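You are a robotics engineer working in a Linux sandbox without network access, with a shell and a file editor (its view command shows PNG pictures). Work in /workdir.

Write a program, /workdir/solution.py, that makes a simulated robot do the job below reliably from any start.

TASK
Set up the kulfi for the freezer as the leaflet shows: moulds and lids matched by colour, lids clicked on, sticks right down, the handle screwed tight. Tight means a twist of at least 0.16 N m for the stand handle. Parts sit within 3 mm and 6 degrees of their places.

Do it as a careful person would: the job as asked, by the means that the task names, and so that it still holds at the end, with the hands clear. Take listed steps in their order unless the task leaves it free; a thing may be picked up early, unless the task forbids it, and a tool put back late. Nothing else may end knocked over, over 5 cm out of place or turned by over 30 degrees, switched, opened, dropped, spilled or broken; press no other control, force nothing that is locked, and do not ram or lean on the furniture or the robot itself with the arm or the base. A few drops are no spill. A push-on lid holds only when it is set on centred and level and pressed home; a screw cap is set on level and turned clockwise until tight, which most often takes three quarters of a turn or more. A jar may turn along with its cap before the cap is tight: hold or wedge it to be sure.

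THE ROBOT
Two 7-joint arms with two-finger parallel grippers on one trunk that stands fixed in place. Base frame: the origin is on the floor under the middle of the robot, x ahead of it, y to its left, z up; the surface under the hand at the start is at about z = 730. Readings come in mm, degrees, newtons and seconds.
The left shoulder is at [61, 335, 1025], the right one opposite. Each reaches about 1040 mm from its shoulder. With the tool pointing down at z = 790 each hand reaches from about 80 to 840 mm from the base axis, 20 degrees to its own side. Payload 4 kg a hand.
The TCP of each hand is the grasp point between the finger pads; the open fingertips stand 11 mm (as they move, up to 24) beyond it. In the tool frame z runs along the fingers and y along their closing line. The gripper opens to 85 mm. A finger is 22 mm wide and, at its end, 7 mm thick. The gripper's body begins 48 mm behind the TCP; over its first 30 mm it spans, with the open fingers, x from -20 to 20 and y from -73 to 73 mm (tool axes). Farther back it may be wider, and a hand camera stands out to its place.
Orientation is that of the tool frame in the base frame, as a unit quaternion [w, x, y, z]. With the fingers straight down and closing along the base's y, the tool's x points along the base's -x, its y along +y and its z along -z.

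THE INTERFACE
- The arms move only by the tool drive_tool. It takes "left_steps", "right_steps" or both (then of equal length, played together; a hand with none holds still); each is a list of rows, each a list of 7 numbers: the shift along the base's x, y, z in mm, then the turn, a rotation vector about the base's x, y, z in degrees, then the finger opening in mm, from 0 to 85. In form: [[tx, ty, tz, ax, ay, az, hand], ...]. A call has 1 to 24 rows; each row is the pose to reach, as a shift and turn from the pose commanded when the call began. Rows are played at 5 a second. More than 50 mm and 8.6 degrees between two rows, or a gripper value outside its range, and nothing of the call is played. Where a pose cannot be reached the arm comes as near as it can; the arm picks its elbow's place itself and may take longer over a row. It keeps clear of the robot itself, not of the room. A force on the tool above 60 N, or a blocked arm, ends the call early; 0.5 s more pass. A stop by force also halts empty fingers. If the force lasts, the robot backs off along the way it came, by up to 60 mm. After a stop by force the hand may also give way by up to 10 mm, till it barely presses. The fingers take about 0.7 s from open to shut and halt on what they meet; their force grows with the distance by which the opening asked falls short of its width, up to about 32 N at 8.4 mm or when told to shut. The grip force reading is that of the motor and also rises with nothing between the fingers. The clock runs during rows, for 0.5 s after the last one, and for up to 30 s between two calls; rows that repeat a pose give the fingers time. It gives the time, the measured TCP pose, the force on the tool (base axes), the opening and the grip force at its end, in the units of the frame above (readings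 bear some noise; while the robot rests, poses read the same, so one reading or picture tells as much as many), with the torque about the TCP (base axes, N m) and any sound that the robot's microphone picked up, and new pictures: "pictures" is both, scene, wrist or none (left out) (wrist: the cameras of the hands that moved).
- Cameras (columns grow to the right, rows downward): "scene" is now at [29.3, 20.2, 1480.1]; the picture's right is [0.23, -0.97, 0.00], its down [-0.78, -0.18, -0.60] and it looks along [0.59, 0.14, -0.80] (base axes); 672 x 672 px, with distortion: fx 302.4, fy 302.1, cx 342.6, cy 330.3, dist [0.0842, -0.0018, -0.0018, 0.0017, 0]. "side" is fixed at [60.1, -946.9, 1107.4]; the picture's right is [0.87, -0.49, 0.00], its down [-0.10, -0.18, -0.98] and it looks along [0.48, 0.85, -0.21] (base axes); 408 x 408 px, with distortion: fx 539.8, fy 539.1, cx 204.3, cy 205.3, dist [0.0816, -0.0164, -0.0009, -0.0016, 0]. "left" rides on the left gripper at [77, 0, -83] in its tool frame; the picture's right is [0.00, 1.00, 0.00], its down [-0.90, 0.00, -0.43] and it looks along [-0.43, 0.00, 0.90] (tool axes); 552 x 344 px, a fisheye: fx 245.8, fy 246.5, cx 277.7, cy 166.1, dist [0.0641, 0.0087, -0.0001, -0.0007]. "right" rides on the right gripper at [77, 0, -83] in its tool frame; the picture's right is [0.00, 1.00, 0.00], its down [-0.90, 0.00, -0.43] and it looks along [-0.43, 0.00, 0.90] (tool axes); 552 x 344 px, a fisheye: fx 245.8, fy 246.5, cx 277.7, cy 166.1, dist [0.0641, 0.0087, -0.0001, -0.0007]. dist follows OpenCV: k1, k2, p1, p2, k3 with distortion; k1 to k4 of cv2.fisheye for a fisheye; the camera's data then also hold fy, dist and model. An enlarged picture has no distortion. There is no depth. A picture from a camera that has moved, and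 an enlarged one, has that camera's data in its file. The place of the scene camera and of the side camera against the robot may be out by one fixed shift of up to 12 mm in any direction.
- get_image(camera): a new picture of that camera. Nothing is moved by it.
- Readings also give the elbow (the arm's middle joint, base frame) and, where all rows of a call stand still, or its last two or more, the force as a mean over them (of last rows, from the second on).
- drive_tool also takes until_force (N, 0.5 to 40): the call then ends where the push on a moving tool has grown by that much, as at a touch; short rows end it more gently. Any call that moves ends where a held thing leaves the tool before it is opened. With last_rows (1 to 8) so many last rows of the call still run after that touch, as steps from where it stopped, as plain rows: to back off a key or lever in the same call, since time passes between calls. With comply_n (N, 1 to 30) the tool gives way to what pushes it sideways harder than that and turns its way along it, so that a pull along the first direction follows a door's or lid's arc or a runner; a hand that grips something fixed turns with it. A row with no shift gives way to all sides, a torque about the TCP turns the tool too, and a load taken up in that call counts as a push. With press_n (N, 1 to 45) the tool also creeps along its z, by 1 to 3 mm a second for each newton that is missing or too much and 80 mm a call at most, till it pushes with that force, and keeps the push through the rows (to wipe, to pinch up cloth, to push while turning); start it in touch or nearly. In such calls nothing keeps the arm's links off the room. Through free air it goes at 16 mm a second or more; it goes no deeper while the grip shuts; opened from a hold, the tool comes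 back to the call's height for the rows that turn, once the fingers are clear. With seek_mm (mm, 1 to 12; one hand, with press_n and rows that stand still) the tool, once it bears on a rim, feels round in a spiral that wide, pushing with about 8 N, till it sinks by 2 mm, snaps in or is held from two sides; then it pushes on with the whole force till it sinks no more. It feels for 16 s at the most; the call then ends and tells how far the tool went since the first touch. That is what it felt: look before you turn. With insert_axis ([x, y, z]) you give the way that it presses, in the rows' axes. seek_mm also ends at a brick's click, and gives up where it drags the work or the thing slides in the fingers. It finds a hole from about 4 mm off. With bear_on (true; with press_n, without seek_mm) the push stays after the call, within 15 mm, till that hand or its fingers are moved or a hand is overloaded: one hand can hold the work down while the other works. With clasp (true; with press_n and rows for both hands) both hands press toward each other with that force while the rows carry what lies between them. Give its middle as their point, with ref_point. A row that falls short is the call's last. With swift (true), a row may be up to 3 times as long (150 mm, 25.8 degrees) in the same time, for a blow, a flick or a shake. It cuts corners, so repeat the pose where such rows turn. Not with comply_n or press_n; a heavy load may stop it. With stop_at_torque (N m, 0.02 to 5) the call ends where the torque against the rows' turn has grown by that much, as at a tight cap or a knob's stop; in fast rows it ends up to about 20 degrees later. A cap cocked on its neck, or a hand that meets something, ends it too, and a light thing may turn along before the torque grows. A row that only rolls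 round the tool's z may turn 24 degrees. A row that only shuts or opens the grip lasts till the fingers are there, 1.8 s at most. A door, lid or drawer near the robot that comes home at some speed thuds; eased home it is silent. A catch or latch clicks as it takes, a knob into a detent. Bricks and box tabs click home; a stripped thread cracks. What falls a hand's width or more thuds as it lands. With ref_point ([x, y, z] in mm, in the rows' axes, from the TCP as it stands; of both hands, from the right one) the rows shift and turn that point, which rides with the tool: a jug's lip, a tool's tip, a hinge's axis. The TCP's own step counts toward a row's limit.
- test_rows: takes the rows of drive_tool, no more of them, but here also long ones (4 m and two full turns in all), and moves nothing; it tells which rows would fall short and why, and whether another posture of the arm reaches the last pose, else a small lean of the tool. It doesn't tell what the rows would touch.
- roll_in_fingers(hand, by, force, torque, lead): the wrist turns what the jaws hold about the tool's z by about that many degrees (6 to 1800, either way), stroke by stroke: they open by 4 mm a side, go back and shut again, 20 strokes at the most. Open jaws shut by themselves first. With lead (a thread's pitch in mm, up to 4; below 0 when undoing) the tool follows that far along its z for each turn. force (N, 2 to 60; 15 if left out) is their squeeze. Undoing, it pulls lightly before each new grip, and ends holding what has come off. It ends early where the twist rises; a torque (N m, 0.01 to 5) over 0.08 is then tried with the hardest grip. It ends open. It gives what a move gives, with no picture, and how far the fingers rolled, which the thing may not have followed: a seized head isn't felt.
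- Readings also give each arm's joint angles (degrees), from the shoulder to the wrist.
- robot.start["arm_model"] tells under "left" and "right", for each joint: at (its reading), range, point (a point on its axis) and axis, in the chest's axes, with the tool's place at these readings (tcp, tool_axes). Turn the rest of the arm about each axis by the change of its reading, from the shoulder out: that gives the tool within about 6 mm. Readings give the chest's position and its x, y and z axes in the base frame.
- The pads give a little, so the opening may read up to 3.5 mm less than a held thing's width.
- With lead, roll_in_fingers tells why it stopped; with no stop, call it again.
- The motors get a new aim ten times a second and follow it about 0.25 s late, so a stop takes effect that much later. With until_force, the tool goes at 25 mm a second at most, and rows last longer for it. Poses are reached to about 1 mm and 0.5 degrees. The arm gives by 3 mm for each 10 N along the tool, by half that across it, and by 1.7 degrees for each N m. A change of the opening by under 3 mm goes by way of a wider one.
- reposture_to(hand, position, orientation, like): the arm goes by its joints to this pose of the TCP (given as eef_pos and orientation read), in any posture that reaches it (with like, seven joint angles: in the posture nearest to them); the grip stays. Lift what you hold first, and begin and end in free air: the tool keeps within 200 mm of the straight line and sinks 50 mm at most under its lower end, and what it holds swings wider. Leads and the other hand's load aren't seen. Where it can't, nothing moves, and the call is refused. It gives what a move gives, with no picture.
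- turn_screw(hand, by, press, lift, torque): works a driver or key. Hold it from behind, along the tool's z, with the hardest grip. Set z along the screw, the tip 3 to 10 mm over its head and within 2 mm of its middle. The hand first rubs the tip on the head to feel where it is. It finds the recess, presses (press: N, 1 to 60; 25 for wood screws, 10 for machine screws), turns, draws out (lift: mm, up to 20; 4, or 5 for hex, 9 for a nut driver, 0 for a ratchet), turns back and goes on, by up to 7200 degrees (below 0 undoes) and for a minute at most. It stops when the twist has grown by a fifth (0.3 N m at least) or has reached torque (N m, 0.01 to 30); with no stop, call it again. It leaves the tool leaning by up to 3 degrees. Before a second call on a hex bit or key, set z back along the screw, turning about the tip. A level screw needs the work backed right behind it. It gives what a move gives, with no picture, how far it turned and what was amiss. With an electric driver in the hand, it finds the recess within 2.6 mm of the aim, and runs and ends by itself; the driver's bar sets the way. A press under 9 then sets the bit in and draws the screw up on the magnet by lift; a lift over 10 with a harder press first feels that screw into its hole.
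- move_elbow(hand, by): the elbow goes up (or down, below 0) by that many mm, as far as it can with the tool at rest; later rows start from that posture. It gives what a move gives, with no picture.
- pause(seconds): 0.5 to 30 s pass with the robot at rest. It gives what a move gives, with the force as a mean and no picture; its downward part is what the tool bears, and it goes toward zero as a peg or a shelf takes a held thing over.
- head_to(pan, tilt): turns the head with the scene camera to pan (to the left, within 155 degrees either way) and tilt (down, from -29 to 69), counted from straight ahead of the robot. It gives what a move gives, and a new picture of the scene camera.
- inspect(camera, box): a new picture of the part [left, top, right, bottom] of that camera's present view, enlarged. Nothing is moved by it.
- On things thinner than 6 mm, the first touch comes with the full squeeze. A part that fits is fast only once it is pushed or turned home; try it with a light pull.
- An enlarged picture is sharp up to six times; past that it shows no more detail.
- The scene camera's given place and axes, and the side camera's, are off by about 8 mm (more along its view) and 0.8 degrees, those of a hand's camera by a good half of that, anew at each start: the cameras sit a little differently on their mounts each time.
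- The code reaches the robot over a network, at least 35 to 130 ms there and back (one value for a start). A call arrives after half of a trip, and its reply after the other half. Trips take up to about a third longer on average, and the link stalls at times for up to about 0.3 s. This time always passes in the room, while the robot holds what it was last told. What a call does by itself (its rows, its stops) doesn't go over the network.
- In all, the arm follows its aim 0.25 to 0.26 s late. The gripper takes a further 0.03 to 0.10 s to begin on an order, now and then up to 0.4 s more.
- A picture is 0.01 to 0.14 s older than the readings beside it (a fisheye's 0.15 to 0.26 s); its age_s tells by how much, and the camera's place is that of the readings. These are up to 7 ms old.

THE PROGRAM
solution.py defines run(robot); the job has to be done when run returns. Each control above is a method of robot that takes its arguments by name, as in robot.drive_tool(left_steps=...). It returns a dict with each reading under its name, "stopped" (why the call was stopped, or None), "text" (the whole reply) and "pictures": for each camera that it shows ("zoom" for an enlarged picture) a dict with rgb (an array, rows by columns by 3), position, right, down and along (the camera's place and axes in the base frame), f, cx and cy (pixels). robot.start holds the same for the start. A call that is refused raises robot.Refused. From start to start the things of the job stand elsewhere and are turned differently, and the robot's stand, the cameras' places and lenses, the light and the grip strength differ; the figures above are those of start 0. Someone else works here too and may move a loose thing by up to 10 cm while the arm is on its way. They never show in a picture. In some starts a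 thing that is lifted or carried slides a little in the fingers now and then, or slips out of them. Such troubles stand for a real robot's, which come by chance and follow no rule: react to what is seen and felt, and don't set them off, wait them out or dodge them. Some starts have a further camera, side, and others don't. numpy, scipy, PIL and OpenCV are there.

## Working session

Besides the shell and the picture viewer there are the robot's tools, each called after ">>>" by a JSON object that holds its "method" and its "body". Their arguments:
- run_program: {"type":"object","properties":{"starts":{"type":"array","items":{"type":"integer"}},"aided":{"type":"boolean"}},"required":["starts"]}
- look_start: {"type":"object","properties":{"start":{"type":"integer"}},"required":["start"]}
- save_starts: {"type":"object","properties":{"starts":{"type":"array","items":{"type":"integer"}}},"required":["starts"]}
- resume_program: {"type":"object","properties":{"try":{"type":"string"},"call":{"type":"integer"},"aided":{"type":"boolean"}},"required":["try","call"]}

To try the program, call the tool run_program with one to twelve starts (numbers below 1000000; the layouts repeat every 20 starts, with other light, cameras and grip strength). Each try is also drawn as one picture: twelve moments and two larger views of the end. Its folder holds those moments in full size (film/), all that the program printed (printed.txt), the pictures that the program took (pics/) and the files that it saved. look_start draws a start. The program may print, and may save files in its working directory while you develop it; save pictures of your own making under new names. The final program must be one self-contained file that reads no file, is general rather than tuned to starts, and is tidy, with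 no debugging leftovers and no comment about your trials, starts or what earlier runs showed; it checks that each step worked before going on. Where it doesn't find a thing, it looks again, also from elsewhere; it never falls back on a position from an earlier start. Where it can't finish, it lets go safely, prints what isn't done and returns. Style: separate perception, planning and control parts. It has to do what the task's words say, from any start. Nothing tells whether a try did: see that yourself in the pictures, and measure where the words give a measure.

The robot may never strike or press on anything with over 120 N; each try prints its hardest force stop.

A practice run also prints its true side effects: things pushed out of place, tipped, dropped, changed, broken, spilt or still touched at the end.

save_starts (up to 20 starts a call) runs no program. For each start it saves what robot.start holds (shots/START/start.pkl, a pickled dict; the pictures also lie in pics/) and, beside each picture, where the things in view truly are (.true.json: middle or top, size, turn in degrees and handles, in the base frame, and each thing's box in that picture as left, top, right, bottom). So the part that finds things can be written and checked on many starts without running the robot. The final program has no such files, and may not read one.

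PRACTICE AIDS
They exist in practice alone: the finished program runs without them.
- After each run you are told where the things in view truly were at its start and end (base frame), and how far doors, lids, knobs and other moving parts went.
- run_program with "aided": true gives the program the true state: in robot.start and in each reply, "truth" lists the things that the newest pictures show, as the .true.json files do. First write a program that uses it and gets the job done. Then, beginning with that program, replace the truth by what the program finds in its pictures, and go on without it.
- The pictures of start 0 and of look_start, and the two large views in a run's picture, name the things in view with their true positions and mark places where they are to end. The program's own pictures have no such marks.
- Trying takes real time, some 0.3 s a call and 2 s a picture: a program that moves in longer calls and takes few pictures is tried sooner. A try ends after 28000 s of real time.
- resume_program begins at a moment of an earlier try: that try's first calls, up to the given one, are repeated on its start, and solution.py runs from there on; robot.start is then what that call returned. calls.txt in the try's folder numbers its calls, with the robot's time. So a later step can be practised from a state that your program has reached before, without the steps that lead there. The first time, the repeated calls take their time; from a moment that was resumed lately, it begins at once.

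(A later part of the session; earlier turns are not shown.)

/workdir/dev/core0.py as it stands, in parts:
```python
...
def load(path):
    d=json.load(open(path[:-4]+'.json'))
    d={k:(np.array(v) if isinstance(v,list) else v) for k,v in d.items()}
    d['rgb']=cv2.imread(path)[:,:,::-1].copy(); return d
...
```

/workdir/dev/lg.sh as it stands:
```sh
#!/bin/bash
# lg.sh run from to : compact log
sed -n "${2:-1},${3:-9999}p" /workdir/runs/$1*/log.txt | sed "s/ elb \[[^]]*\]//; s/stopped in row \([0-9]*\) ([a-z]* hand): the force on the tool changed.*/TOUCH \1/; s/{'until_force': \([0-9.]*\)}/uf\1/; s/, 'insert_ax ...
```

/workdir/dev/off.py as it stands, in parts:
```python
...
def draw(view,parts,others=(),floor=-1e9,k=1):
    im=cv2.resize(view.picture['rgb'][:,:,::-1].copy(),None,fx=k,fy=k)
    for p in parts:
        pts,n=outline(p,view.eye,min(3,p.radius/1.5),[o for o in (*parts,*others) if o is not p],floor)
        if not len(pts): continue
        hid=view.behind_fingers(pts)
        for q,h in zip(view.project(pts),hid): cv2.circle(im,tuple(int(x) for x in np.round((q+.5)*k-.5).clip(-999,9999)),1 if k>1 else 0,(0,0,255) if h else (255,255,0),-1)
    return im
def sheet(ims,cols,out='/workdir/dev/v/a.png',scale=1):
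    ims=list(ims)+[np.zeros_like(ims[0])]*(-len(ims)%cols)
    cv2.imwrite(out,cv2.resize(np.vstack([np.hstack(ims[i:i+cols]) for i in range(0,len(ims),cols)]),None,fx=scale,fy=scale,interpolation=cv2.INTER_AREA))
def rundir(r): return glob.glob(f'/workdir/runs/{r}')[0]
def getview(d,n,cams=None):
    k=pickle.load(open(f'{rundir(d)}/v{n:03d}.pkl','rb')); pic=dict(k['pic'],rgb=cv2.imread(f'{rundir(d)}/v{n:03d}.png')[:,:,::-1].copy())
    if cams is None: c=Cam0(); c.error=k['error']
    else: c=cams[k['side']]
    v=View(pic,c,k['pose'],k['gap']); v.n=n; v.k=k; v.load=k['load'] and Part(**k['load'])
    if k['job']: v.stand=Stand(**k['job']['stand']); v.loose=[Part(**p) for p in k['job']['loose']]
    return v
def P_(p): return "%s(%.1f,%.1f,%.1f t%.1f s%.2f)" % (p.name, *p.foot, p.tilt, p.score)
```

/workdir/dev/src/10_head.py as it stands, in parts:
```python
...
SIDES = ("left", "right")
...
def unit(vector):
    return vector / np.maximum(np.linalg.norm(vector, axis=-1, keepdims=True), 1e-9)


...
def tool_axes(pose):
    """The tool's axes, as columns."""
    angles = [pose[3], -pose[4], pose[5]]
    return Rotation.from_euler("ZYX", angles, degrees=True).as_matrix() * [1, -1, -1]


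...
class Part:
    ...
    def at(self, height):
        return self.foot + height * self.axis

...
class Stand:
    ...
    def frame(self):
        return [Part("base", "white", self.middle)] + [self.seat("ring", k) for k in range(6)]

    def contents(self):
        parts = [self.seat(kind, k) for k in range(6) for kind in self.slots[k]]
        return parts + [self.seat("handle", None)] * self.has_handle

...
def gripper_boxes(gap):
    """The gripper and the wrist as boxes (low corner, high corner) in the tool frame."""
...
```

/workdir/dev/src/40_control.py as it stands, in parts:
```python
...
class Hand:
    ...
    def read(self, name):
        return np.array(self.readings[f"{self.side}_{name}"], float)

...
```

>>> {"method": "run_program", "body": {"starts": [33,34,35,37,38,39], "aided": true}}

```text
start 33: the program ran to its end; ended at 972 s after 401 calls; force stops 0; side effects: none; picture: runs/030_start33/film.png
truly, at the start (base frame, mm): kulfi stand middle [690.0, 140.0, 764.0], turned -90.0 degrees; green kulfi mould middle [728.0, 394.0, 774.0], turned -149.0 degrees; kulfi stick middle [537.0, -22.0, 798.0], turned -85.0 degrees; orange kulfi mould middle [560.0, 290.0, 779.0], turned -90.0 degrees; kulfi stick middle [540.0, -58.0, 798.0], turned -85.0 degrees; pink kulfi mould middle [622.0, 589.0, 774.0], turned -126.0 degrees; kulfi stick middle [543.0, -94.0, 798.0], turned -85.0 degrees; green kulfi mould middle [560.0, 368.0, 779.0], turned -90.0 degrees; kulfi stick middle [546.0, -130.0, 798.0], turned -85.0 degrees; orange kulfi mould middle [719.0, 295.0, 774.0], turned 71.0 degrees; kulfi stick middle [550.0, -166.0, 798.0], turned -85.0 degrees; pink kulfi mould middle [569.0, 514.0, 774.0], turned 70.0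 degrees; kulfi stick middle [553.0, -202.0, 798.0], turned -85.0 degrees; green mould lid middle [622.0, -191.0, 739.0], turned 84.0 degrees; orange mould lid middle [647.0, -118.0, 739.0], turned 105.0 degrees; pink mould lid middle [748.0, -20.0, 739.0], turned -93.0 degrees
truly, at the end (base frame, mm): kulfi stand middle [692.0, 139.0, 764.0], turned -90.0 degrees; green kulfi mould middle [691.0, 75.0, 779.0], turned -176.0 degrees; kulfi stick middle [746.0, 106.0, 822.0], turned -67.0 degrees; orange kulfi mould middle [746.0, 107.0, 779.0], turned -44.0 degrees; kulfi stick middle [637.0, 171.0, 822.0], turned -32.0 degrees; pink kulfi mould middle [637.0, 108.0, 779.0], turned 158.0 degrees; kulfi stick middle [692.0, 202.0, 822.0], turned -46.0 degrees; green kulfi mould middle [692.0, 202.0, 779.0], turned -96.0 degrees; kulfi stick middle [746.0, 171.0, 822.0], turned -34.0 degrees; orange kulfi mould middle [638.0, 171.0, 779.0], turned 58.0 degrees; kulfi stick middle [690.0, 75.0, 822.0], turned -63.0 degrees; pink kulfi mould middle [747.0, 171.0, 779.0], turned 36.0 degrees; kulfi stick middle [637.0, 109.0, 822.0], turned -114.0 degrees; green mould lid middle [691.0, 75.0, 823.0], turned 123.0 degrees; orange mould lid middle [746.0, 107.0, 823.0], turned 114.0 degrees; pink mould lid middle [637.0, 108.0, 823.0], turned -87.0 degrees
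Mishap: the right hand was stopped: stopped in row 5 (right hand): the force on the tool changed by as much as was asked; the commanded pose now lies on the row's line, as far along as the tool got
Mishap: the right hand was stopped: stopped in row 5 (right hand): the force on the tool changed by as much as was asked; the commanded pose now lies on the row's line, as far along as the tool got
Mishap: the right hand was stopped: stopped in row 5 (right hand): the force on the tool changed by as much as was asked; the commanded pose now lies on the row's line, as far along as the tool got
Mishap: the fingers did not close on the stick
Done. The handle is tightened to 0.61 N m.

start 34: the program ran to its end; ended at 769 s after 354 calls; force stops 0; side effects: none; picture: runs/030_start34/film.png
truly, at the start (base frame, mm): kulfi stand middle [749.0, 154.0, 764.0], turned -87.0 degrees; green kulfi mould middle [780.0, 337.0, 774.0], turned 149.0 degrees; kulfi stick middle [602.0, -14.0, 798.0], turned -93.0 degrees; orange kulfi mould middle [603.0, 226.0, 774.0], turned -166.0 degrees; kulfi stick middle [600.0, -49.0, 798.0], turned -93.0 degrees; pink kulfi mould middle [751.0, 520.0, 774.0], turned 22.0 degrees; kulfi stick middle [598.0, -85.0, 798.0], turned -93.0 degrees; green kulfi mould middle [610.0, 368.0, 779.0], turned -90.0 degrees; kulfi stick middle [597.0, -121.0, 798.0], turned -93.0 degrees; orange kulfi mould middle [700.0, 290.0, 779.0], turned -90.0 degrees; kulfi stick middle [595.0, -157.0, 798.0], turned -93.0 degrees; pink kulfi mould middle [767.0, 453.0, 774.0], turned -98.0 degrees; kulfi stick middle [593.0, -193.0, 798.0], turned -93.0 degrees; green mould lid middle [724.0, -177.0, 739.0], turned -11.0 degrees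; orange mould lid middle [730.0, -102.0, 739.0], turned -97.0 degrees; pink mould lid middle [787.0, 8.0, 739.0], turned 174.0 degrees
truly, at the end (base frame, mm): kulfi stand middle [750.0, 154.0, 764.0], turned -88.0 degrees; green kulfi mould middle [747.0, 217.0, 779.0], turned 138.0 degrees; kulfi stick middle [695.0, 120.0, 822.0], turned -79.0 degrees; orange kulfi mould middle [694.0, 183.0, 779.0], turned -170.0 degrees; kulfi stick middle [693.0, 183.0, 822.0], turned -41.0 degrees; pink kulfi mould middle [803.0, 188.0, 779.0], turned -44.0 degrees; kulfi stick middle [748.0, 217.0, 822.0], turned -46.0 degrees; green kulfi mould middle [753.0, 90.0, 779.0], turned -114.0 degrees; kulfi stick middle [806.0, 125.0, 822.0], turned -36.0 degrees; orange kulfi mould middle [807.0, 125.0, 779.0], turned -92.0 degrees; kulfi stick middle [753.0, 91.0, 822.0], turned -50.0 degrees; pink kulfi mould middle [696.0, 120.0, 779.0], turned -117.0 degrees; kulfi stick middle [802.0, 188.0, 822.0], turned -60.0 degrees; green mould lid middle [747.0, 217.0, 823.0], turned 16.0 degrees; orange mould lid middle [807.0, 125.0, 823.0], turned -100.0 degrees; pink mould lid middle [696.0, 120.0, 823.0], turned 135.0 degrees
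Done. The handle is tightened to 0.39 N m.

start 35: the program ran to its end; ended at 724 s after 328 calls; force stops 0; side effects: none; picture: runs/030_start35/film.png
truly, at the start (base frame, mm): kulfi stand middle [746.0, 193.0, 764.0], turned -91.0 degrees; green kulfi mould middle [684.0, 419.0, 779.0], turned -98.0 degrees; kulfi stick middle [615.0, 24.0, 798.0], turned -89.0 degrees; orange kulfi mould middle [585.0, 353.0, 779.0], turned -98.0 degrees; kulfi stick middle [616.0, -12.0, 798.0], turned -89.0 degrees; pink kulfi mould middle [677.0, 601.0, 774.0], turned -73.0 degrees; kulfi stick middle [616.0, -49.0, 798.0], turned -89.0 degrees; green kulfi mould middle [595.0, 431.0, 779.0], turned -98.0 degrees; kulfi stick middle [616.0, -84.0, 798.0], turned -89.0 degrees; orange kulfi mould middle [770.0, 360.0, 774.0], turned 77.0 degrees; kulfi stick middle [617.0, -120.0, 798.0], turned -89.0 degrees; pink kulfi mould middle [770.0, 601.0, 774.0], turned 179.0 degrees; kulfi stick middle [617.0, -157.0, 798.0], turned -89.0 degrees; green mould lid middle [704.0, -142.0, 739.0], turned 164.0 degrees; orange mould lid middle [688.0, -46.0, 739.0], turned -159.0 degrees; pink mould lid middle [822.0, 32.0, 739.0], turned -168.0 degrees
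truly, at the end (base frame, mm): kulfi stand middle [750.0, 193.0, 764.0], turned -93.0 degrees; green kulfi mould middle [753.0, 255.0, 779.0], turned -113.0 degrees; kulfi stick middle [696.0, 226.0, 822.0], turned -71.0 degrees; orange kulfi mould middle [802.0, 159.0, 779.0], turned -105.0 degrees; kulfi stick middle [693.0, 164.0, 822.0], turned -35.0 degrees; pink kulfi mould middle [694.0, 165.0, 779.0], turned -153.0 degrees; kulfi stick middle [802.0, 160.0, 822.0], turned -69.0 degrees; green kulfi mould middle [746.0, 130.0, 779.0], turned -146.0 degrees; kulfi stick middle [753.0, 254.0, 822.0], turned -40.0 degrees; orange kulfi mould middle [697.0, 226.0, 779.0], turned 64.0 degrees; kulfi stick middle [804.0, 222.0, 822.0], turned -39.0 degrees; pink kulfi mould middle [804.0, 221.0, 779.0], turned 149.0 degrees; kulfi stick middle [746.0, 130.0, 822.0], turned -66.0 degrees; green mould lid middle [753.0, 255.0, 823.0], turned -127.0 degrees; orange mould lid middle [697.0, 226.0, 823.0], turned -109.0 degrees; pink mould lid middle [804.0, 221.0, 823.0], turned 154.0 degrees
Done. The handle is tightened to 0.45 N m.

start 37: the program ran to its end; ended at 809 s after 335 calls; force stops 0; side effects: none; picture: runs/030_start37/film.png
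truly, at the start (base frame, mm): kulfi stand middle [690.0, 140.0, 764.0], turned -90.0 degrees; green kulfi mould middle [650.0, 368.0, 779.0], turned -90.0 degrees; kulfi stick middle [548.0, -19.0, 798.0], turned -92.0 degrees; orange kulfi mould middle [549.0, 176.0, 774.0], turned -159.0 degrees; kulfi stick middle [546.0, -55.0, 798.0], turned -92.0 degrees; pink kulfi mould middle [633.0, 538.0, 774.0], turned 26.0 degrees; kulfi stick middle [545.0, -91.0, 798.0], turned -92.0 degrees; green kulfi mould middle [560.0, 368.0, 779.0], turned -90.0 degrees; kulfi stick middle [543.0, -127.0, 798.0], turned -92.0 degrees; orange kulfi mould middle [692.0, 273.0, 774.0], turned -100.0 degrees; kulfi stick middle [542.0, -163.0, 798.0], turned -92.0 degrees; pink kulfi mould middle [754.0, 371.0, 774.0], turned 165.0 degrees; kulfi stick middle [540.0, -199.0, 798.0], turned -92.0 degrees; green mould lid middle [725.0, -182.0, 739.0], turned 113.0 degrees; orange mould lid middle [631.0, -136.0, 739.0], turned -167.0 degrees; pink mould lid middle [741.0, 3.0, 739.0], turned -152.0 degrees
truly, at the end (base frame, mm): kulfi stand middle [691.0, 140.0, 764.0], turned -90.0 degrees; green kulfi mould middle [690.0, 77.0, 779.0], turned -116.0 degrees; kulfi stick middle [690.0, 203.0, 822.0], turned -38.0 degrees; orange kulfi mould middle [637.0, 171.0, 779.0], turned -86.0 degrees; kulfi stick middle [635.0, 109.0, 822.0], turned -56.0 degrees; pink kulfi mould middle [636.0, 109.0, 779.0], turned -12.0 degrees; kulfi stick middle [637.0, 172.0, 822.0], turned -48.0 degrees; green kulfi mould middle [690.0, 203.0, 779.0], turned -106.0 degrees; kulfi stick middle [690.0, 77.0, 822.0], turned -62.0 degrees; orange kulfi mould middle [745.0, 108.0, 779.0], turned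 -22.0 degrees; kulfi stick middle [745.0, 171.0, 822.0], turned -40.0 degrees; pink kulfi mould middle [745.0, 171.0, 779.0], turned 150.0 degrees; kulfi stick middle [745.0, 108.0, 822.0], turned -63.0 degrees; green mould lid middle [690.0, 77.0, 823.0], turned 124.0 degrees; orange mould lid middle [745.0, 108.0, 823.0], turned -125.0 degrees; pink mould lid middle [745.0, 171.0, 823.0], turned -140.0 degrees
Mishap: the pink lid slipped out of the left hand
Done. The handle is tightened to 0.47 N m.

start 38: the program ran to its end; ended at 807 s after 356 calls; force stops 0; side effects: none; picture: runs/030_start38/film.png
truly, at the start (base frame, mm): kulfi stand middle [715.0, 207.0, 764.0], turned -95.0 degrees; green kulfi mould middle [644.0, 425.0, 779.0], turned -88.0 degrees; kulfi stick middle [553.0, 24.0, 798.0], turned -93.0 degrees; orange kulfi mould middle [557.0, 259.0, 774.0], turned 76.0 degrees; kulfi stick middle [551.0, -12.0, 798.0], turned -93.0 degrees; pink kulfi mould middle [546.0, 540.0, 774.0], turned 176.0 degrees; kulfi stick middle [549.0, -48.0, 798.0], turned -93.0 degrees; green kulfi mould middle [554.0, 422.0, 779.0], turned -88.0 degrees; kulfi stick middle [547.0, -84.0, 798.0], turned -93.0 degrees; orange kulfi mould middle [759.0, 407.0, 774.0], turned 93.0 degrees; kulfi stick middle [546.0, -120.0, 798.0], turned -93.0 degrees; pink kulfi mould middle [667.0, 572.0, 774.0], turned 119.0 degrees; kulfi stick middle [544.0, -156.0, 798.0], turned -93.0 degrees; green mould lid middle [641.0, -129.0, 739.0], turned 140.0 degrees; orange mould lid middle [617.0, -45.0, 739.0], turned -177.0 degrees; pink mould lid middle [778.0, 32.0, 739.0], turned 163.0 degrees
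truly, at the end (base frame, mm): kulfi stand middle [716.0, 210.0, 764.0], turned -95.0 degrees; green kulfi mould middle [721.0, 273.0, 779.0], turned -103.0 degrees; kulfi stick middle [773.0, 235.0, 822.0], turned -68.0 degrees; orange kulfi mould middle [768.0, 174.0, 779.0], turned 143.0 degrees; kulfi stick middle [663.0, 246.0, 822.0], turned -36.0 degrees; pink kulfi mould middle [659.0, 183.0, 779.0], turned 97.0 degrees; kulfi stick middle [659.0, 183.0, 822.0], turned -52.0 degrees; green kulfi mould middle [711.0, 147.0, 779.0], turned -113.0 degrees; kulfi stick middle [711.0, 147.0, 822.0], turned -62.0 degrees; orange kulfi mould middle [664.0, 246.0, 779.0], turned 78.0 degrees; kulfi stick middle [721.0, 273.0, 822.0], turned -10.0 degrees; pink kulfi mould middle [773.0, 236.0, 779.0], turned 89.0 degrees; kulfi stick middle [768.0, 174.0, 822.0], turned -61.0 degrees; green mould lid middle [721.0, 273.0, 823.0], turned -177.0 degrees; orange mould lid middle [768.0, 174.0, 823.0], turned -166.0 degrees; pink mould lid middle [773.0, 236.0, 823.0], turned 176.0 degrees
Mishap: the orange lid slipped out of the left hand
Done. The handle is tightened to 0.34 N m.

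start 39: the program ran to its end; ended at 868 s after 369 calls; force stops 0; side effects: none; picture: runs/030_start39/film.png
truly, at the start (base frame, mm): kulfi stand middle [690.0, 240.0, 764.0], turned -90.0 degrees; green kulfi mould middle [705.0, 512.0, 774.0], turned 15.0 degrees; kulfi stick middle [572.0, 68.0, 798.0], turned -87.0 degrees; orange kulfi mould middle [512.0, 393.0, 774.0], turned -95.0 degrees; kulfi stick middle [574.0, 32.0, 798.0], turned -87.0 degrees; pink kulfi mould middle [620.0, 622.0, 774.0], turned 84.0 degrees; kulfi stick middle [576.0, -4.0, 798.0], turned -87.0 degrees; green kulfi mould middle [515.0, 479.0, 774.0], turned 164.0 degrees; kulfi stick middle [578.0, -39.0, 798.0], turned -87.0 degrees; orange kulfi mould middle [718.0, 387.0, 774.0], turned -96.0 degrees; kulfi stick middle [580.0, -75.0, 798.0], turned -87.0 degrees; pink kulfi mould middle [789.0, 589.0, 774.0], turned 36.0 degrees; kulfi stick middle [582.0, -111.0, 798.0], turned -87.0 degrees; green mould lid middle [668.0, -65.0, 739.0], turned 18.0 degrees; orange mould lid middle [672.0, 6.0, 739.0], turned -176.0 degrees; pink mould lid middle [736.0, 105.0, 739.0], turned -177.0 degrees
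truly, at the end (base frame, mm): kulfi stand middle [692.0, 240.0, 764.0], turned -90.0 degrees; green kulfi mould middle [692.0, 178.0, 779.0], turned -15.0 degrees; kulfi stick middle [746.0, 207.0, 822.0], turned -69.0 degrees; orange kulfi mould middle [638.0, 272.0, 779.0], turned -112.0 degrees; kulfi stick middle [637.0, 272.0, 822.0], turned -23.0 degrees; pink kulfi mould middle [746.0, 271.0, 779.0], turned 10.0 degrees; kulfi stick middle [692.0, 178.0, 822.0], turned -48.0 degrees; green kulfi mould middle [693.0, 303.0, 779.0], turned 143.0 degrees; kulfi stick middle [693.0, 302.0, 822.0], turned -53.0 degrees; orange kulfi mould middle [746.0, 208.0, 779.0], turned -111.0 degrees; kulfi stick middle [637.0, 209.0, 822.0], turned -41.0 degrees; pink kulfi mould middle [638.0, 209.0, 779.0], turned 57.0 degrees; kulfi stick middle [745.0, 270.0, 822.0], turned -52.0 degrees; green mould lid middle [693.0, 303.0, 823.0], turned 48.0 degrees; orange mould lid middle [746.0, 208.0, 823.0], turned -139.0 degrees; pink mould lid middle [746.0, 271.0, 823.0], turned -175.0 degrees
Mishap: the pink mould slipped out of the left hand
Mishap: the stand is not in sight
Done. The handle is tightened to 0.49 N m.
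```

```bash
cd /workdir/dev; for s in 37 38 39; do echo == $s; W=210 ./lg.sh 030_start$s | grep -B7 -m1 "slipped" | grep -v "<<\|>>"; W=200 ./lg.sh 030_start$s | grep "FALLEN\|RESCUE\|<< examine\|!!"; done
```

```text
== 37
 264.4 drive l 6 uf6 -> [641.4 -33.3 755.8 -32.6 15.2 0. ] miss [-0.6 0.2 -0.5] gap 62.3 F [-0.3 0. 0.3] Tz 0.01
 266.0 drive l 1 -> [641.4 -33.2 755.9 -32.6 15.2 0. ] miss [-0.5 0. -0.4] gap 46.9 F [ 0. -0.7 -0.5] Tz 0.05
 268.2 drive l 15 -> [625.4 22.5 900.1 -32. 15.7 0.1] miss [-43. 118.2 -16.3] gap 0.1 F [ 0.5 1. -1.6] Tz -0.01 stopped in row 8 (left hand): the held thing left the tool
 268.2 !! sight Trouble the pink lid slipped out of the left hand
 268.2 !! sight Trouble the pink lid slipped out of the left hand
 268.2 !! put_in Trouble the pink lid slipped out of the left hand
 333.6 << examine pink lid(629.3,-20.4,730.5 t0.0 s0.92) mid [629.25 -20.37 740.04] axis [0. 0. 1.]
== 38
 291.0 drive l 6 uf6 -> [713.2 -43.3 754.6 -29.7 20. 0.2] miss [ 0.4 -0.8 0.9] gap 62.5 F [ 0. 0.1 -0.2] Tz 0.02
 292.6 drive l 1 -> [714. -44. 755.3 -30.2 20. 0.3] miss [-0.5 0.1 -0. ] gap 48.0 F [-0.4 0.1 0.3] Tz 0.03
 294.9 drive l 16 -> [710.1 28.6 898.3 -25. 19.9 0.3] miss [ -4.1 156.2 -15. ] gap 0.0 F [ 0.8 1.7 -0.6] Tz -0.06 stopped in row 9 (left hand): the held thing left the tool
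 294.9 !! sight Trouble the orange lid slipped out of the left hand
 294.9 !! sight Trouble the orange lid slipped out of the left hand
 294.9 !! put_in Trouble the orange lid slipped out of the left hand
 363.1 << examine orange lid(721.4,-34.9,730.3 t0.0 s0.96) mid [721.44 -34.91 739.79] axis [0. 0. 1.]
== 39
 227.9 TRUTH call 95 pink mould(789,589,810 y36 t0)
 229.7 drive l 6 -> [787.1 588.2 854.3 19.5 25.1 -0.1] miss [ 0.2 0.2 -0.5] gap 39.4 F [ 0.7 0.9 -0.7] Tz 0.02
 229.7 TRUTH call 96 pink mould(795,559,747 y34 t85)
 231.8 drive l 19 -> [761.4 534.4 963.8 8.2 25.4 0. ] miss [-154. -289.5 -16.8] gap 0.0 F [ 0.6 -0.3 -0.3] Tz 0.05 stopped in row 7 (left hand): the held thing left the tool
 231.8 !! sight Trouble the pink mould slipped out of the left hand
 231.8 !! sight Trouble the pink mould slipped out of the left hand
 231.8 !! put_in Trouble the pink mould slipped out of the left hand
 256.7 !! survey Trouble the stand is not in sight
 290.7 FALLEN [32, 31, 35, 30, 34, 33] ('pink mould(758.4,585.3,793.7 t120.6 s0.61)', array([784.7, 558. , 771.3]), array([ 0.6 , -0.62, -0.51])) 28 s
 337.3 FALLEN [36, 37, 38] ('pink mould(772.3,596.3,743.1 t83.9 s0.76)', array([794.3, 558.5, 747.8]), array([ 0.5 , -0.86, 0.11])) 3 s
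 337.3 << examine pink mould(772.3,596.3,743.1 t83.9 s0.76) mid [794.32 558.49 747.77] axis [ 0.5 -0.86 0.11]
 337.3 RESCUE ('left', 'h', 40, 'open', 48, array([785.7, 567.4, 763.6, 116.4, -25.7, -11.1]), 'cost', np.float64(2.6), 'axis(tool)', array([-0.94, 0. , 0.34]), 'slot', 5, 'lean', 25) 1 s
```

```bash
cd /workdir/dev; W=230 ./lg.sh 030_start33 | grep -n -B9 "!! grasp" | grep -v "<<\|LOOK"
```

```text
356- 387.7 drive r 1 -> [685.1 202.3 839.2 10.3 35.9 -0.2] miss [0. 0. 0.2] gap 55.2 F [0.2 0.5 0.1] Tz -0.01
357- 388.6 drive r 2 -> [684.3 201. 874.4 10.3 35.9 -0.2] miss [ 0.8 1.3 -0.2] gap 55.2 F [1. 0.1 0.5] Tz 0.03
359- 388.6 >> pick right green lid(621.5,-191.1,730.5 t0.0 s0.95) 4.168654224724856 10
360- 394.8 drive r 18 -> [ 621.1 -190.5 796.9 4.4 10. 0.1] miss [-0.7 -0.7 0.6] gap 62.6 F [-0.6 0. -0.5] Tz -0.06
362- 394.8 fit [35] green lid(621.4,-191.5,730.2 t0.0 s1.00) moved [-0.2 -0.4 -0.3] axis [0. 0.]
363- 394.8 >> grasp right green lid(621.4,-191.5,730.2 t0.0 s1.00) 4.168654224724856 10
364- 396.6 drive r 7 uf6 -> [ 621.1 -190.9 786.6 4.2 9.8 0.1] miss [ -0.9 -0.6 -31.7] gap 62.6 F [0.2 0.9 1.2] Tz 0.0 TOUCH 5
365: 396.6 !! grasp Trouble the right hand was stopped: TOUCH 5
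--
385- 421.5 fit [36, 37, 38, 39, 40, 41] base(690.6,139.6,730.0 t0.0 s0.64) moved [0.6 2.1 0. ] [0.64 0.98 0.94 0.88 0.93 0.88 0.94] 
387- 421.5 >> pick right green lid(621.5,-191.1,730.6 t0.0 s0.96) 4.172970558269093 10
388- 453.5 drive r 15 -> [ 619.5 -190.4 797. 4.1 10. -0. ] miss [ 0.8 -0.8 0.6] gap 62.3 F [0.3 0.7 0.1] Tz -0.04
390- 453.5 fit [42] green lid(621.6,-191.4,730.2 t0.0 s1.00) moved [ 0.1 -0.3 -0.4] axis [0. 0.]
391- 453.5 >> grasp right green lid(621.6,-191.4,730.2 t0.0 s1.00) 4.172970558269093 10
392- 455.4 drive r 7 uf6 -> [ 620.2 -190.8 786.6 4.2 9.8 -0.1] miss [ 0.2 -0.7 -31.7] gap 62.3 F [0.3 0.7 1.3] Tz -0.01 TOUCH 5
393: 455.4 !! grasp Trouble the right hand was stopped: TOUCH 5
--
413- 479.4 fit [43, 44, 45, 46, 47, 48] base(690.4,140.2,730.0 t0.0 s0.68) moved [0.4 2.7 0. ] [0.68 0.93 0.89 0.9 0.95 0.92 0.88] 
415- 479.4 >> pick right green lid(621.3,-191.2,730.1 t0.0 s0.94) 4.1625668140679615 10
416- 506.9 drive r 16 -> [ 620.1 -191.2 796.6 4.2 9.9 -0.4] miss [ 0.1 -0.1 0.5] gap 62.5 F [-0.2 -0.2 0.2] Tz 0.0
418- 506.9 fit [49] green lid(621.6,-191.4,730.4 t0.0 s0.99) moved [ 0.2 -0.1 0.3] axis [0. 0.]
419- 506.9 >> grasp right green lid(621.6,-191.4,730.4 t0.0 s0.99) 4.1625668140679615 10
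420- 508.8 drive r 7 uf6 -> [ 620.9 -191.1 786.6 4.1 9.7 -0.3] miss [ -0.5 -0.3 -31.5] gap 62.5 F [1.2 0. 1.3] Tz 0.01 TOUCH 5
421: 508.8 !! grasp Trouble the right hand was stopped: TOUCH 5
```

```bash
cd /workdir/dev; W=250 ./lg.sh 030_start33 422 2000 | grep -n "TRUTH\|>> pick\|!!\|>> grasp" | cut -c1-220| head -50; cat > /tmp/t.py <<'EOF'
exec(open('off.py').read())
v=getview('030_start33',35)
for p in v.loose:
    if p.kind=='stick': print(P_(p),p.at(125))
for z in (786.6,755):
  pose=np.array([621.1,-190.9,z,4.2,9.8,0.1]); top=[p.at(125) for p in v.loose if p.kind=='stick' and p.foot[1]<-150]
  print([(t-pose[:3])@tool_axes(pose) for t in top])
ims=[draw(getview('030_start33',n),[p for p in v.loose if p.kind in('stick','lid')]) for n in (7,8,35)]
sheet([cv2.resize(i,(440,440)) for i in ims],3)
EOF
python3 /tmp/t.py
```

```text
1: 508.8 !! pick Trouble the right hand was stopped: TOUCH 5
22: 532.8 >> pick right green lid(621.7,-191.0,730.8 t0.0 s0.94) -15.823640101396318 10
26: 552.3 >> grasp right green lid(621.8,-191.3,730.4 t0.0 s0.99) -15.823640101396318 10
27: 552.3 TRUTH call 219 stick(546,-164,798 y-85 t1)
34: 556.6 TRUTH call 221 green mould lid(636,54,867 y123 t0)
42: 560.5 TRUTH call 223 green mould lid(690,76,854 y123 t3)
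44: 563.1 TRUTH call 224 green mould lid(690,77,836 y123 t3)
46: 564.5 TRUTH call 225 green mould lid(690,77,823 y124 t1)
62: 581.3 >> pick_up right 
68: 611.2 !! pick_up Trouble the fingers did not close on the stick
98: 671.8 >> pick right stick(549.3,-200.2,736.3 t4.2 s0.88) 65.162501187621 20
102: 679.9 >> grasp right stick(549.9,-201.6,736.0 t3.8 s0.96) 65.162501187621 20
104: 683.1 TRUTH call 264 stick(550,-201,798 y-85 t0)
107: 684.2 TRUTH call 265 stick(551,-202,833 y-85 t0)
112: 686.1 TRUTH call 266 stick(629,102,919 y-113 t1)
122: 689.9 TRUTH call 270 stick(635,109,916 y-113 t0)
124: 692.6 TRUTH call 271 stick(636,109,898 y-113 t0)
126: 694.0 TRUTH call 272 stick(635,109,822 y-113 t0)
133: 710.0 >> pick left stick(540.1,-92.4,735.5 t2.6 s0.76) -51.66030860308538 10
137: 714.8 >> grasp left stick(541.1,-93.7,735.7 t2.5 s1.00) -51.66030860308538 10
141: 718.9 TRUTH call 280 stick(543,-95,833 y-85 t3) stick(548,-165,797 y-85 t0)
146: 720.6 TRUTH call 281 stick(679,207,919 y-46 t0)
156: 724.7 TRUTH call 285 stick(690,203,916 y-46 t0)
158: 727.3 TRUTH call 286 stick(690,203,897 y-46 t0)
161: 729.7 TRUTH call 288 stick(690,203,822 y-46 t0)
167: 735.9 >> pick left stick(535.5,-56.3,735.5 t3.2 s0.79) -69.44116859284881 10
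171: 744.3 >> grasp left stick(538.0,-57.8,735.5 t2.5 s1.00) -69.44116859284881 10
173: 747.2 TRUTH call 294 stick(539,-60,798 y-85 t2)
176: 748.4 TRUTH call 295 stick(538,-60,832 y-85 t2)
181: 750.2 TRUTH call 296 stick(625,173,919 y-31 t0)
191: 754.0 TRUTH call 300 stick(636,170,916 y-31 t0)
193: 756.8 TRUTH call 301 stick(636,170,898 y-31 t0)
196: 759.1 TRUTH call 303 stick(635,171,822 y-31 t0)
202: 765.4 >> pick left stick(532.6,-20.0,735.7 t3.0 s0.83) -36.90561318518449 20
206: 771.0 >> grasp left stick(534.6,-21.7,735.7 t2.8 s1.00) -36.90561318518449 20
210: 775.2 TRUTH call 310 stick(538,-23,833 y-85 t3)
215: 777.0 TRUTH call 311 stick(734,111,920 y-67 t0)
225: 780.6 TRUTH call 315 stick(744,108,916 y-67 t1)
227: 783.3 TRUTH call 316 stick(745,108,897 y-67 t1)
229: 784.6 TRUTH call 317 stick(745,108,822 y-67 t0)
235: 790.9 >> pick left stick(544.5,-128.1,735.1 t2.0 s0.79) -63.695438743684065 15
239: 796.8 >> grasp left stick(544.4,-129.5,735.2 t2.4 s1.00) -63.695438743684065 15
243: 800.8 TRUTH call 324 stick(546,-130,832 y-85 t3)
248: 802.6 TRUTH call 325 stick(733,174,921 y-34 t1)
258: 806.7 TRUTH call 329 stick(745,171,916 y-34 t0)
260: 809.3 TRUTH call 330 stick(744,171,898 y-34 t0)
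263: 811.6 TRUTH call 332 stick(745,172,822 y-34 t0)
269: 817.9 >> pick left stick(547.2,-163.8,735.6 t0.5 s0.90) -45.65730287446756 15
273: 822.9 >> grasp left stick(547.3,-164.1,735.5 t0.0 s0.99) -45.65730287446756 15
277: 827.0 TRUTH call 339 stick(548,-163,832 y-85 t0)
stick(550.8,-199.4,735.5 t2.2 s0.88) [ 554.35 -202.61  860.41]
stick(547.1,-163.9,735.6 t2.3 s0.87) [ 551.15 -166.71  860.52]
stick(533.1,-20.4,735.8 t2.8 s0.82) [538.41 -23.21 860.66]
stick(544.2,-128.4,735.0 t1.9 s0.81) [ 547.67 -130.84  859.93]
stick(536.9,-56.6,735.5 t2.4 s0.79) [541.43 -59.15 860.43]
stick(539.6,-92.4,735.6 t2.8 s0.74) [544.9  -95.46 860.44]
[array([-53.88,   6.64, -84.22]), array([-54.41, -29.4 , -84.36])]
[array([ -48.5 ,    6.58, -115.36]), array([ -49.03,  -29.45, -115.5 ])]
```

View /workdir/dev/v/a.png

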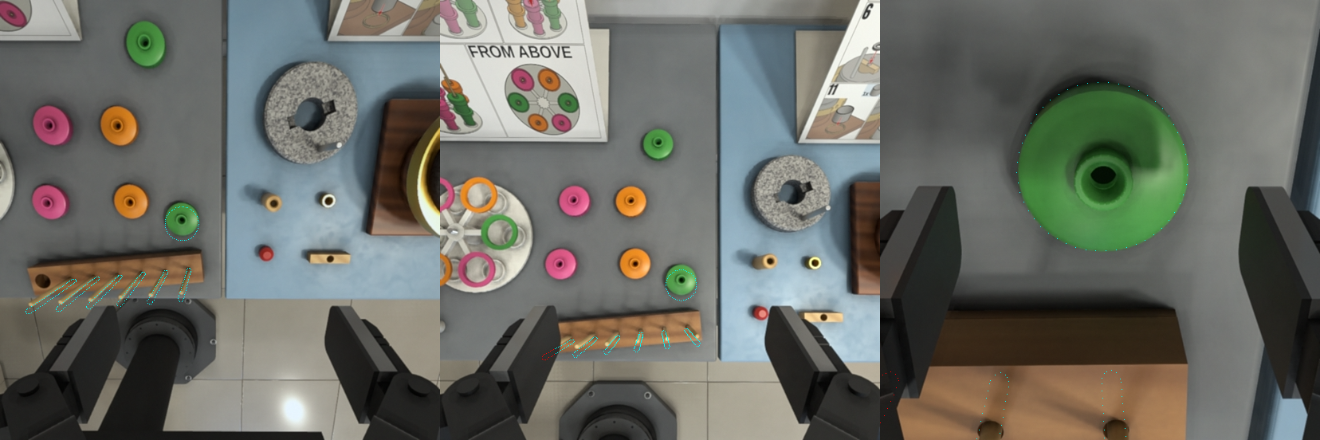

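```bash
cd /workdir/dev; cat > /tmp/t.py <<'EOF'
exec(open('off.py').read())
import os
out=[]
for d in sorted(glob.glob('/workdir/shots/*'))[:40]:
    if not os.path.exists(d+'/start.pkl'): continue
    s=pickle.load(open(d+'/start.pkl','rb'))
    for cam in ('side','scene'):
      if cam not in s['pictures']: continue
      p=s['pictures'][cam]
      for side in SIDES:
        R=Rotation.from_quat(np.roll(s[side+'_orientation'],-1)).as_matrix(); o=np.array(s[side+'_eef_pos'])
        A=np.array([p['right'],p['down'],p['along']]); c=A@(o-100*R[:,2]-p['position'])
        px=p['f']*c[:2]/c[2]+[p['cx'],p['cy']]; h,w=p['rgb'].shape[:2]
        d_=unit(o-p['position'])@R
        if c[2]>0 and 50<px[0]<w-50 and 50<px[1]<h-50: out.append((p['f']/c[2],abs(d_[1]),os.path.basename(d),cam,side,px.round(),d_.round(2)))
for o in sorted(out,key=lambda o:-o[0]*o[1]**2)[:6]: print(o)
EOF
python3 /tmp/t.py; ls /workdir/runs | head -12; ls /workdir/runs/001*/pics | head -30
```

```text
(np.float64(0.7336846079935623), np.float64(0.951782363746722), '17', 'side', 'right', array([206.,  77.]), array([-0.28,  0.95,  0.14]))
(np.float64(0.7319813704537987), np.float64(0.9302665464882863), '7', 'side', 'right', array([189., 107.]), array([-0.26,  0.93,  0.26]))
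(np.float64(0.6924025609505376), np.float64(0.9473133579125652), '10', 'side', 'right', array([170., 100.]), array([-0.24,  0.95,  0.21]))
(np.float64(0.7480383427120103), np.float64(0.9005929172331851), '12', 'side', 'right', array([203.,  84.]), array([-0.41,  0.9 ,  0.14]))
(np.float64(0.715952141875347), np.float64(0.9026956592037214), '8', 'side', 'right', array([195.,  63.]), array([-0.41,  0.9 ,  0.13]))
(np.float64(0.6917573556200244), np.float64(0.9090382694199641), '18', 'side', 'right', array([244., 113.]), array([-0.34,  0.91,  0.24]))
002_start0
003_start0
004_start0
005_start0
006_start0
007_start0
008_start0
009_start0
010_start0
011_start0
012_start0
013_start0ls: cannot access '/workdir/runs/001*/pics': No such file or directory
```

```bash
cd /workdir/dev; cat > /tmp/t.py <<'EOF'
exec(open('off.py').read())
ims=[]
for n in ('17','7','10'):
    s=pickle.load(open(f'/workdir/shots/{n}/start.pkl','rb')); p=s['pictures']['side']
    R=Rotation.from_quat(np.roll(s['right_orientation'],-1)).as_matrix(); o=np.array(s['right_eef_pos'])
    A=np.array([p['right'],p['down'],p['along']])
    def pr(P): return cv2.projectPoints(((P@R.T+o)-p['position'])@A.T,np.zeros(3),np.zeros(3),np.array([[p['f'],0,p['cx']],[0,p['f'],p['cy']],[0,0,1.]]),np.array(p['dist']))[0][:,0]
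    xs,zs=np.arange(-120,130,0.6),np.arange(-260,40,0.6)
    P=np.stack([*np.meshgrid(xs,zs)],-1); P=np.stack([P[...,0],0*P[...,0],P[...,1]],-1)
    px=pr(P.reshape(-1,3)).reshape(*P.shape[:2],2).astype(np.float32)
    im=cv2.remap(p['rgb'][...,::-1],px,None,cv2.INTER_CUBIC); im=(255*(im/255.)**0.6).astype(np.uint8)
    for lo,hi in gripper_boxes(85): cv2.rectangle(im,(int((lo[0]+120)/.6),int((lo[2]+260)/.6)),(int((hi[0]+120)/.6),int((hi[2]+260)/.6)),(0,255,255),1)
    ims.append(im)
sheet(ims,3)
EOF
python3 /tmp/t.py
```

```text
(no output)
```

View /workdir/dev/v/a.png

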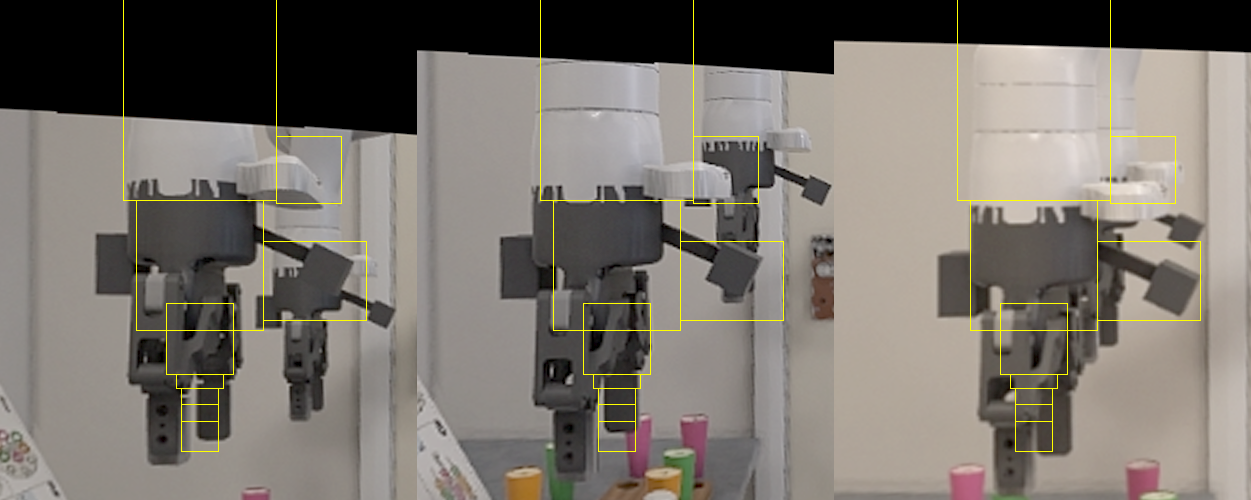

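```bash
cd /workdir/dev; W=1200 ./lg.sh 030_start33 | grep "<< survey" | sed 's/.*handle/handle/' ; W=200 ./lg.sh 030_start33 472 492; echo; W=200 ./lg.sh 030_start39 | grep -B16 -A1 "!! survey" | grep -v "drive"; cat > /tmp/t.py <<'EOF'
exec(open('off.py').read())
import re
L=open(rundir('030_start39')+'/log.txt').read(); n=int(re.findall(r'LOOK (\d+)',L[:L.index('!! survey')])[-1]); print(n)
vs=[getview('030_start39',k) for k in range(n-5,n+1)]
sheet([cv2.resize(draw(v,v.stand.frame()+v.stand.contents()),(400,400)) for v in vs],3)
EOF
python3 /tmp/t.py
```

```text
handle(545.1,198.0,731.2 t0.3 s0.81) stick(550.8,-199.4,735.5 t2.2 s0.88) stick(547.1,-163.9,735.6 t2.3 s0.87) stick(533.1,-20.4,735.8 t2.8 s0.82) stick(544.2,-128.4,735.0 t1.9 s0.81) stick(536.9,-56.6,735.5 t2.4 s0.79) stick(539.6,-92.4,735.6 t2.8 s0.74)
handle(544.7,197.7,731.4 t0.5 s0.79) stick(550.6,-199.0,735.7 t3.2 s0.86) stick(547.3,-163.4,735.8 t2.3 s0.85) stick(533.3,-20.4,735.9 t2.7 s0.83) stick(544.9,-127.6,734.9 t2.0 s0.81) stick(535.9,-56.3,735.7 t3.0 s0.77) stick(539.5,-92.6,735.7 t2.8 s0.76)
handle(544.5,198.6,731.5 t0.4 s0.86) stick(543.5,-127.5,735.3 t2.6 s0.87) stick(549.7,-199.4,735.5 t3.7 s0.87) stick(539.4,-93.6,735.4 t2.5 s0.85) stick(546.9,-163.1,735.6 t2.7 s0.83) stick(535.9,-57.4,735.3 t2.7 s0.80) stick(533.7,-20.9,735.5 t2.5 s0.79)
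handle(544.9,198.7,730.8 t0.3 s0.83) stick(539.5,-91.9,735.7 t3.0 s0.82) stick(534.1,-24.5,735.9 t2.2 s0.82) stick(543.8,-127.9,735.5 t2.4 s0.80) stick(547.0,-164.4,735.7 t2.4 s0.80) stick(843.7,-252.7,735.2 t2.3 s0.79) stick(537.5,-57.4,734.9 t1.9 s0.78)
handle(544.7,198.0,731.3 t0.6 s0.78) stick(547.2,-163.8,735.6 t0.5 s0.90) stick(550.0,-199.1,735.6 t4.1 s0.83) stick(532.6,-20.0,735.7 t3.0 s0.83) stick(535.5,-56.3,735.5 t3.2 s0.79) stick(544.5,-128.1,735.1 t2.0 s0.79) stick(540.1,-92.4,735.5 t2.6 s0.76)
 568.7 << put_in 
 568.7 >> examine stick(843.7,-252.7,735.2 t2.3 s0.79)
 572.8 drive r 17 -> [ 779.4 -248.2 963.6 77.3 6.8 -19.3] miss [ 0.5 0. -0.2] gap 85.0 F [0.1 1.1 0.1] Tz 0.0
 572.8 LOOK 58
 577.2 drive r 19 -> [ 800.7 -254.5 928.9 5.9 15. 0. ] miss [ 0.2 -0.3 0.9] gap 85.0 F [-0.2 0.4 0.2] Tz 0.04
 577.2 LOOK 59
 581.3 drive r 17 -> [ 781.5 -266.2 963.5 -64.9 6.6 18.8] miss [-0. 0.5 -0.2] gap 85.0 F [-1.1 0.8 -0.8] Tz 0.01
 581.3 LOOK 60
 581.3 FALLEN [58, 59, 60] ('stick(855.7,-252.9,728.2 t90.0 s0.64)', array([ 918.2, -253. , 728.2]), array([ 1., -0., 0.])) 14 s
 581.3 << examine stick(855.7,-252.9,728.2 t90.0 s0.64) mid [ 918.2 -252.98 728.2 ] axis [ 1. -0. 0.]
 581.3 RESCUE ('right', 'h', 55, 'open', 21, array([ 897.2, -253. , 751.6, -0.1, 30. , 0. ]), 'cost', np.float64(4.3), 'axis(tool)', array([ 0.87, -0. , 0.5 ]), 'slot', 3, 'lean', 10) 6 s
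 581.3 >> pick_up right 
 605.2 drive r 17 -> [ 873.7 -252.6 797.9 -0.2 30.6 0.2] miss [-1.5 -0.3 -3.1] gap 20.6 F [ 0.7 -0.2 1.2] Tz -0.01
 607.5 drive r 5 uf5 -> [ 893.5 -251.6 757.2 -0.2 29.9 0.2] miss [-0.3 -1.3 1.3] gap 20.6 F [-0.4 0. -0.5] Tz 0.03
 609.0 drive r 8 uf3 -> [ 894.4 -253.3 756.3 -0.1 29.9 0. ] miss [ 4.3 0.3 -7.3] gap 20.6 F [ 0.4 -0.2 0.7] Tz 0.04 TOUCH 5
 610.0 drive r 2 -> [ 894.2 -253. 756.2 -0.1 29.9 0. ] miss [ 0.2 -0.3 0.6] gap 20.6 F [ 0.3 -0.2 1.2] Tz -0.01
 611.2 drive r 1 -> [ 894.1 -253. 756.1 -0.1 29.9 0. ] miss [ 0.2 -0.2 0.5] gap 0.1 F [ 0.8 1. -0.1] Tz 0.02
 611.2 !! pick_up Trouble the fingers did not close on the stick
 611.2 >> clear_hands
 612.1 drive r 1 -> [ 894.1 -253. 756.4 -0.1 29.9 0. ] miss [ 0.2 -0.2 0.2] gap 12.0 F [ 0.4 0.4 -0.3] Tz 0.01
 613.2 drive r 2 -> [ 873.4 -253.6 791. -0.1 29.9 0. ] miss [0.8 0.6 0.1] gap 12.0 F [ 0.1 -0.7 0.5] Tz 0.01

 236.7 << clear_hands 
 236.7 >> survey
 239.5 LOOK 24
 242.4 LOOK 25
 245.3 LOOK 26
 251.5 LOOK 27
 254.2 LOOK 28
 256.7 LOOK 29
 256.7 !! survey Trouble the stand is not in sight
 256.7 >> clear_hands
29
```

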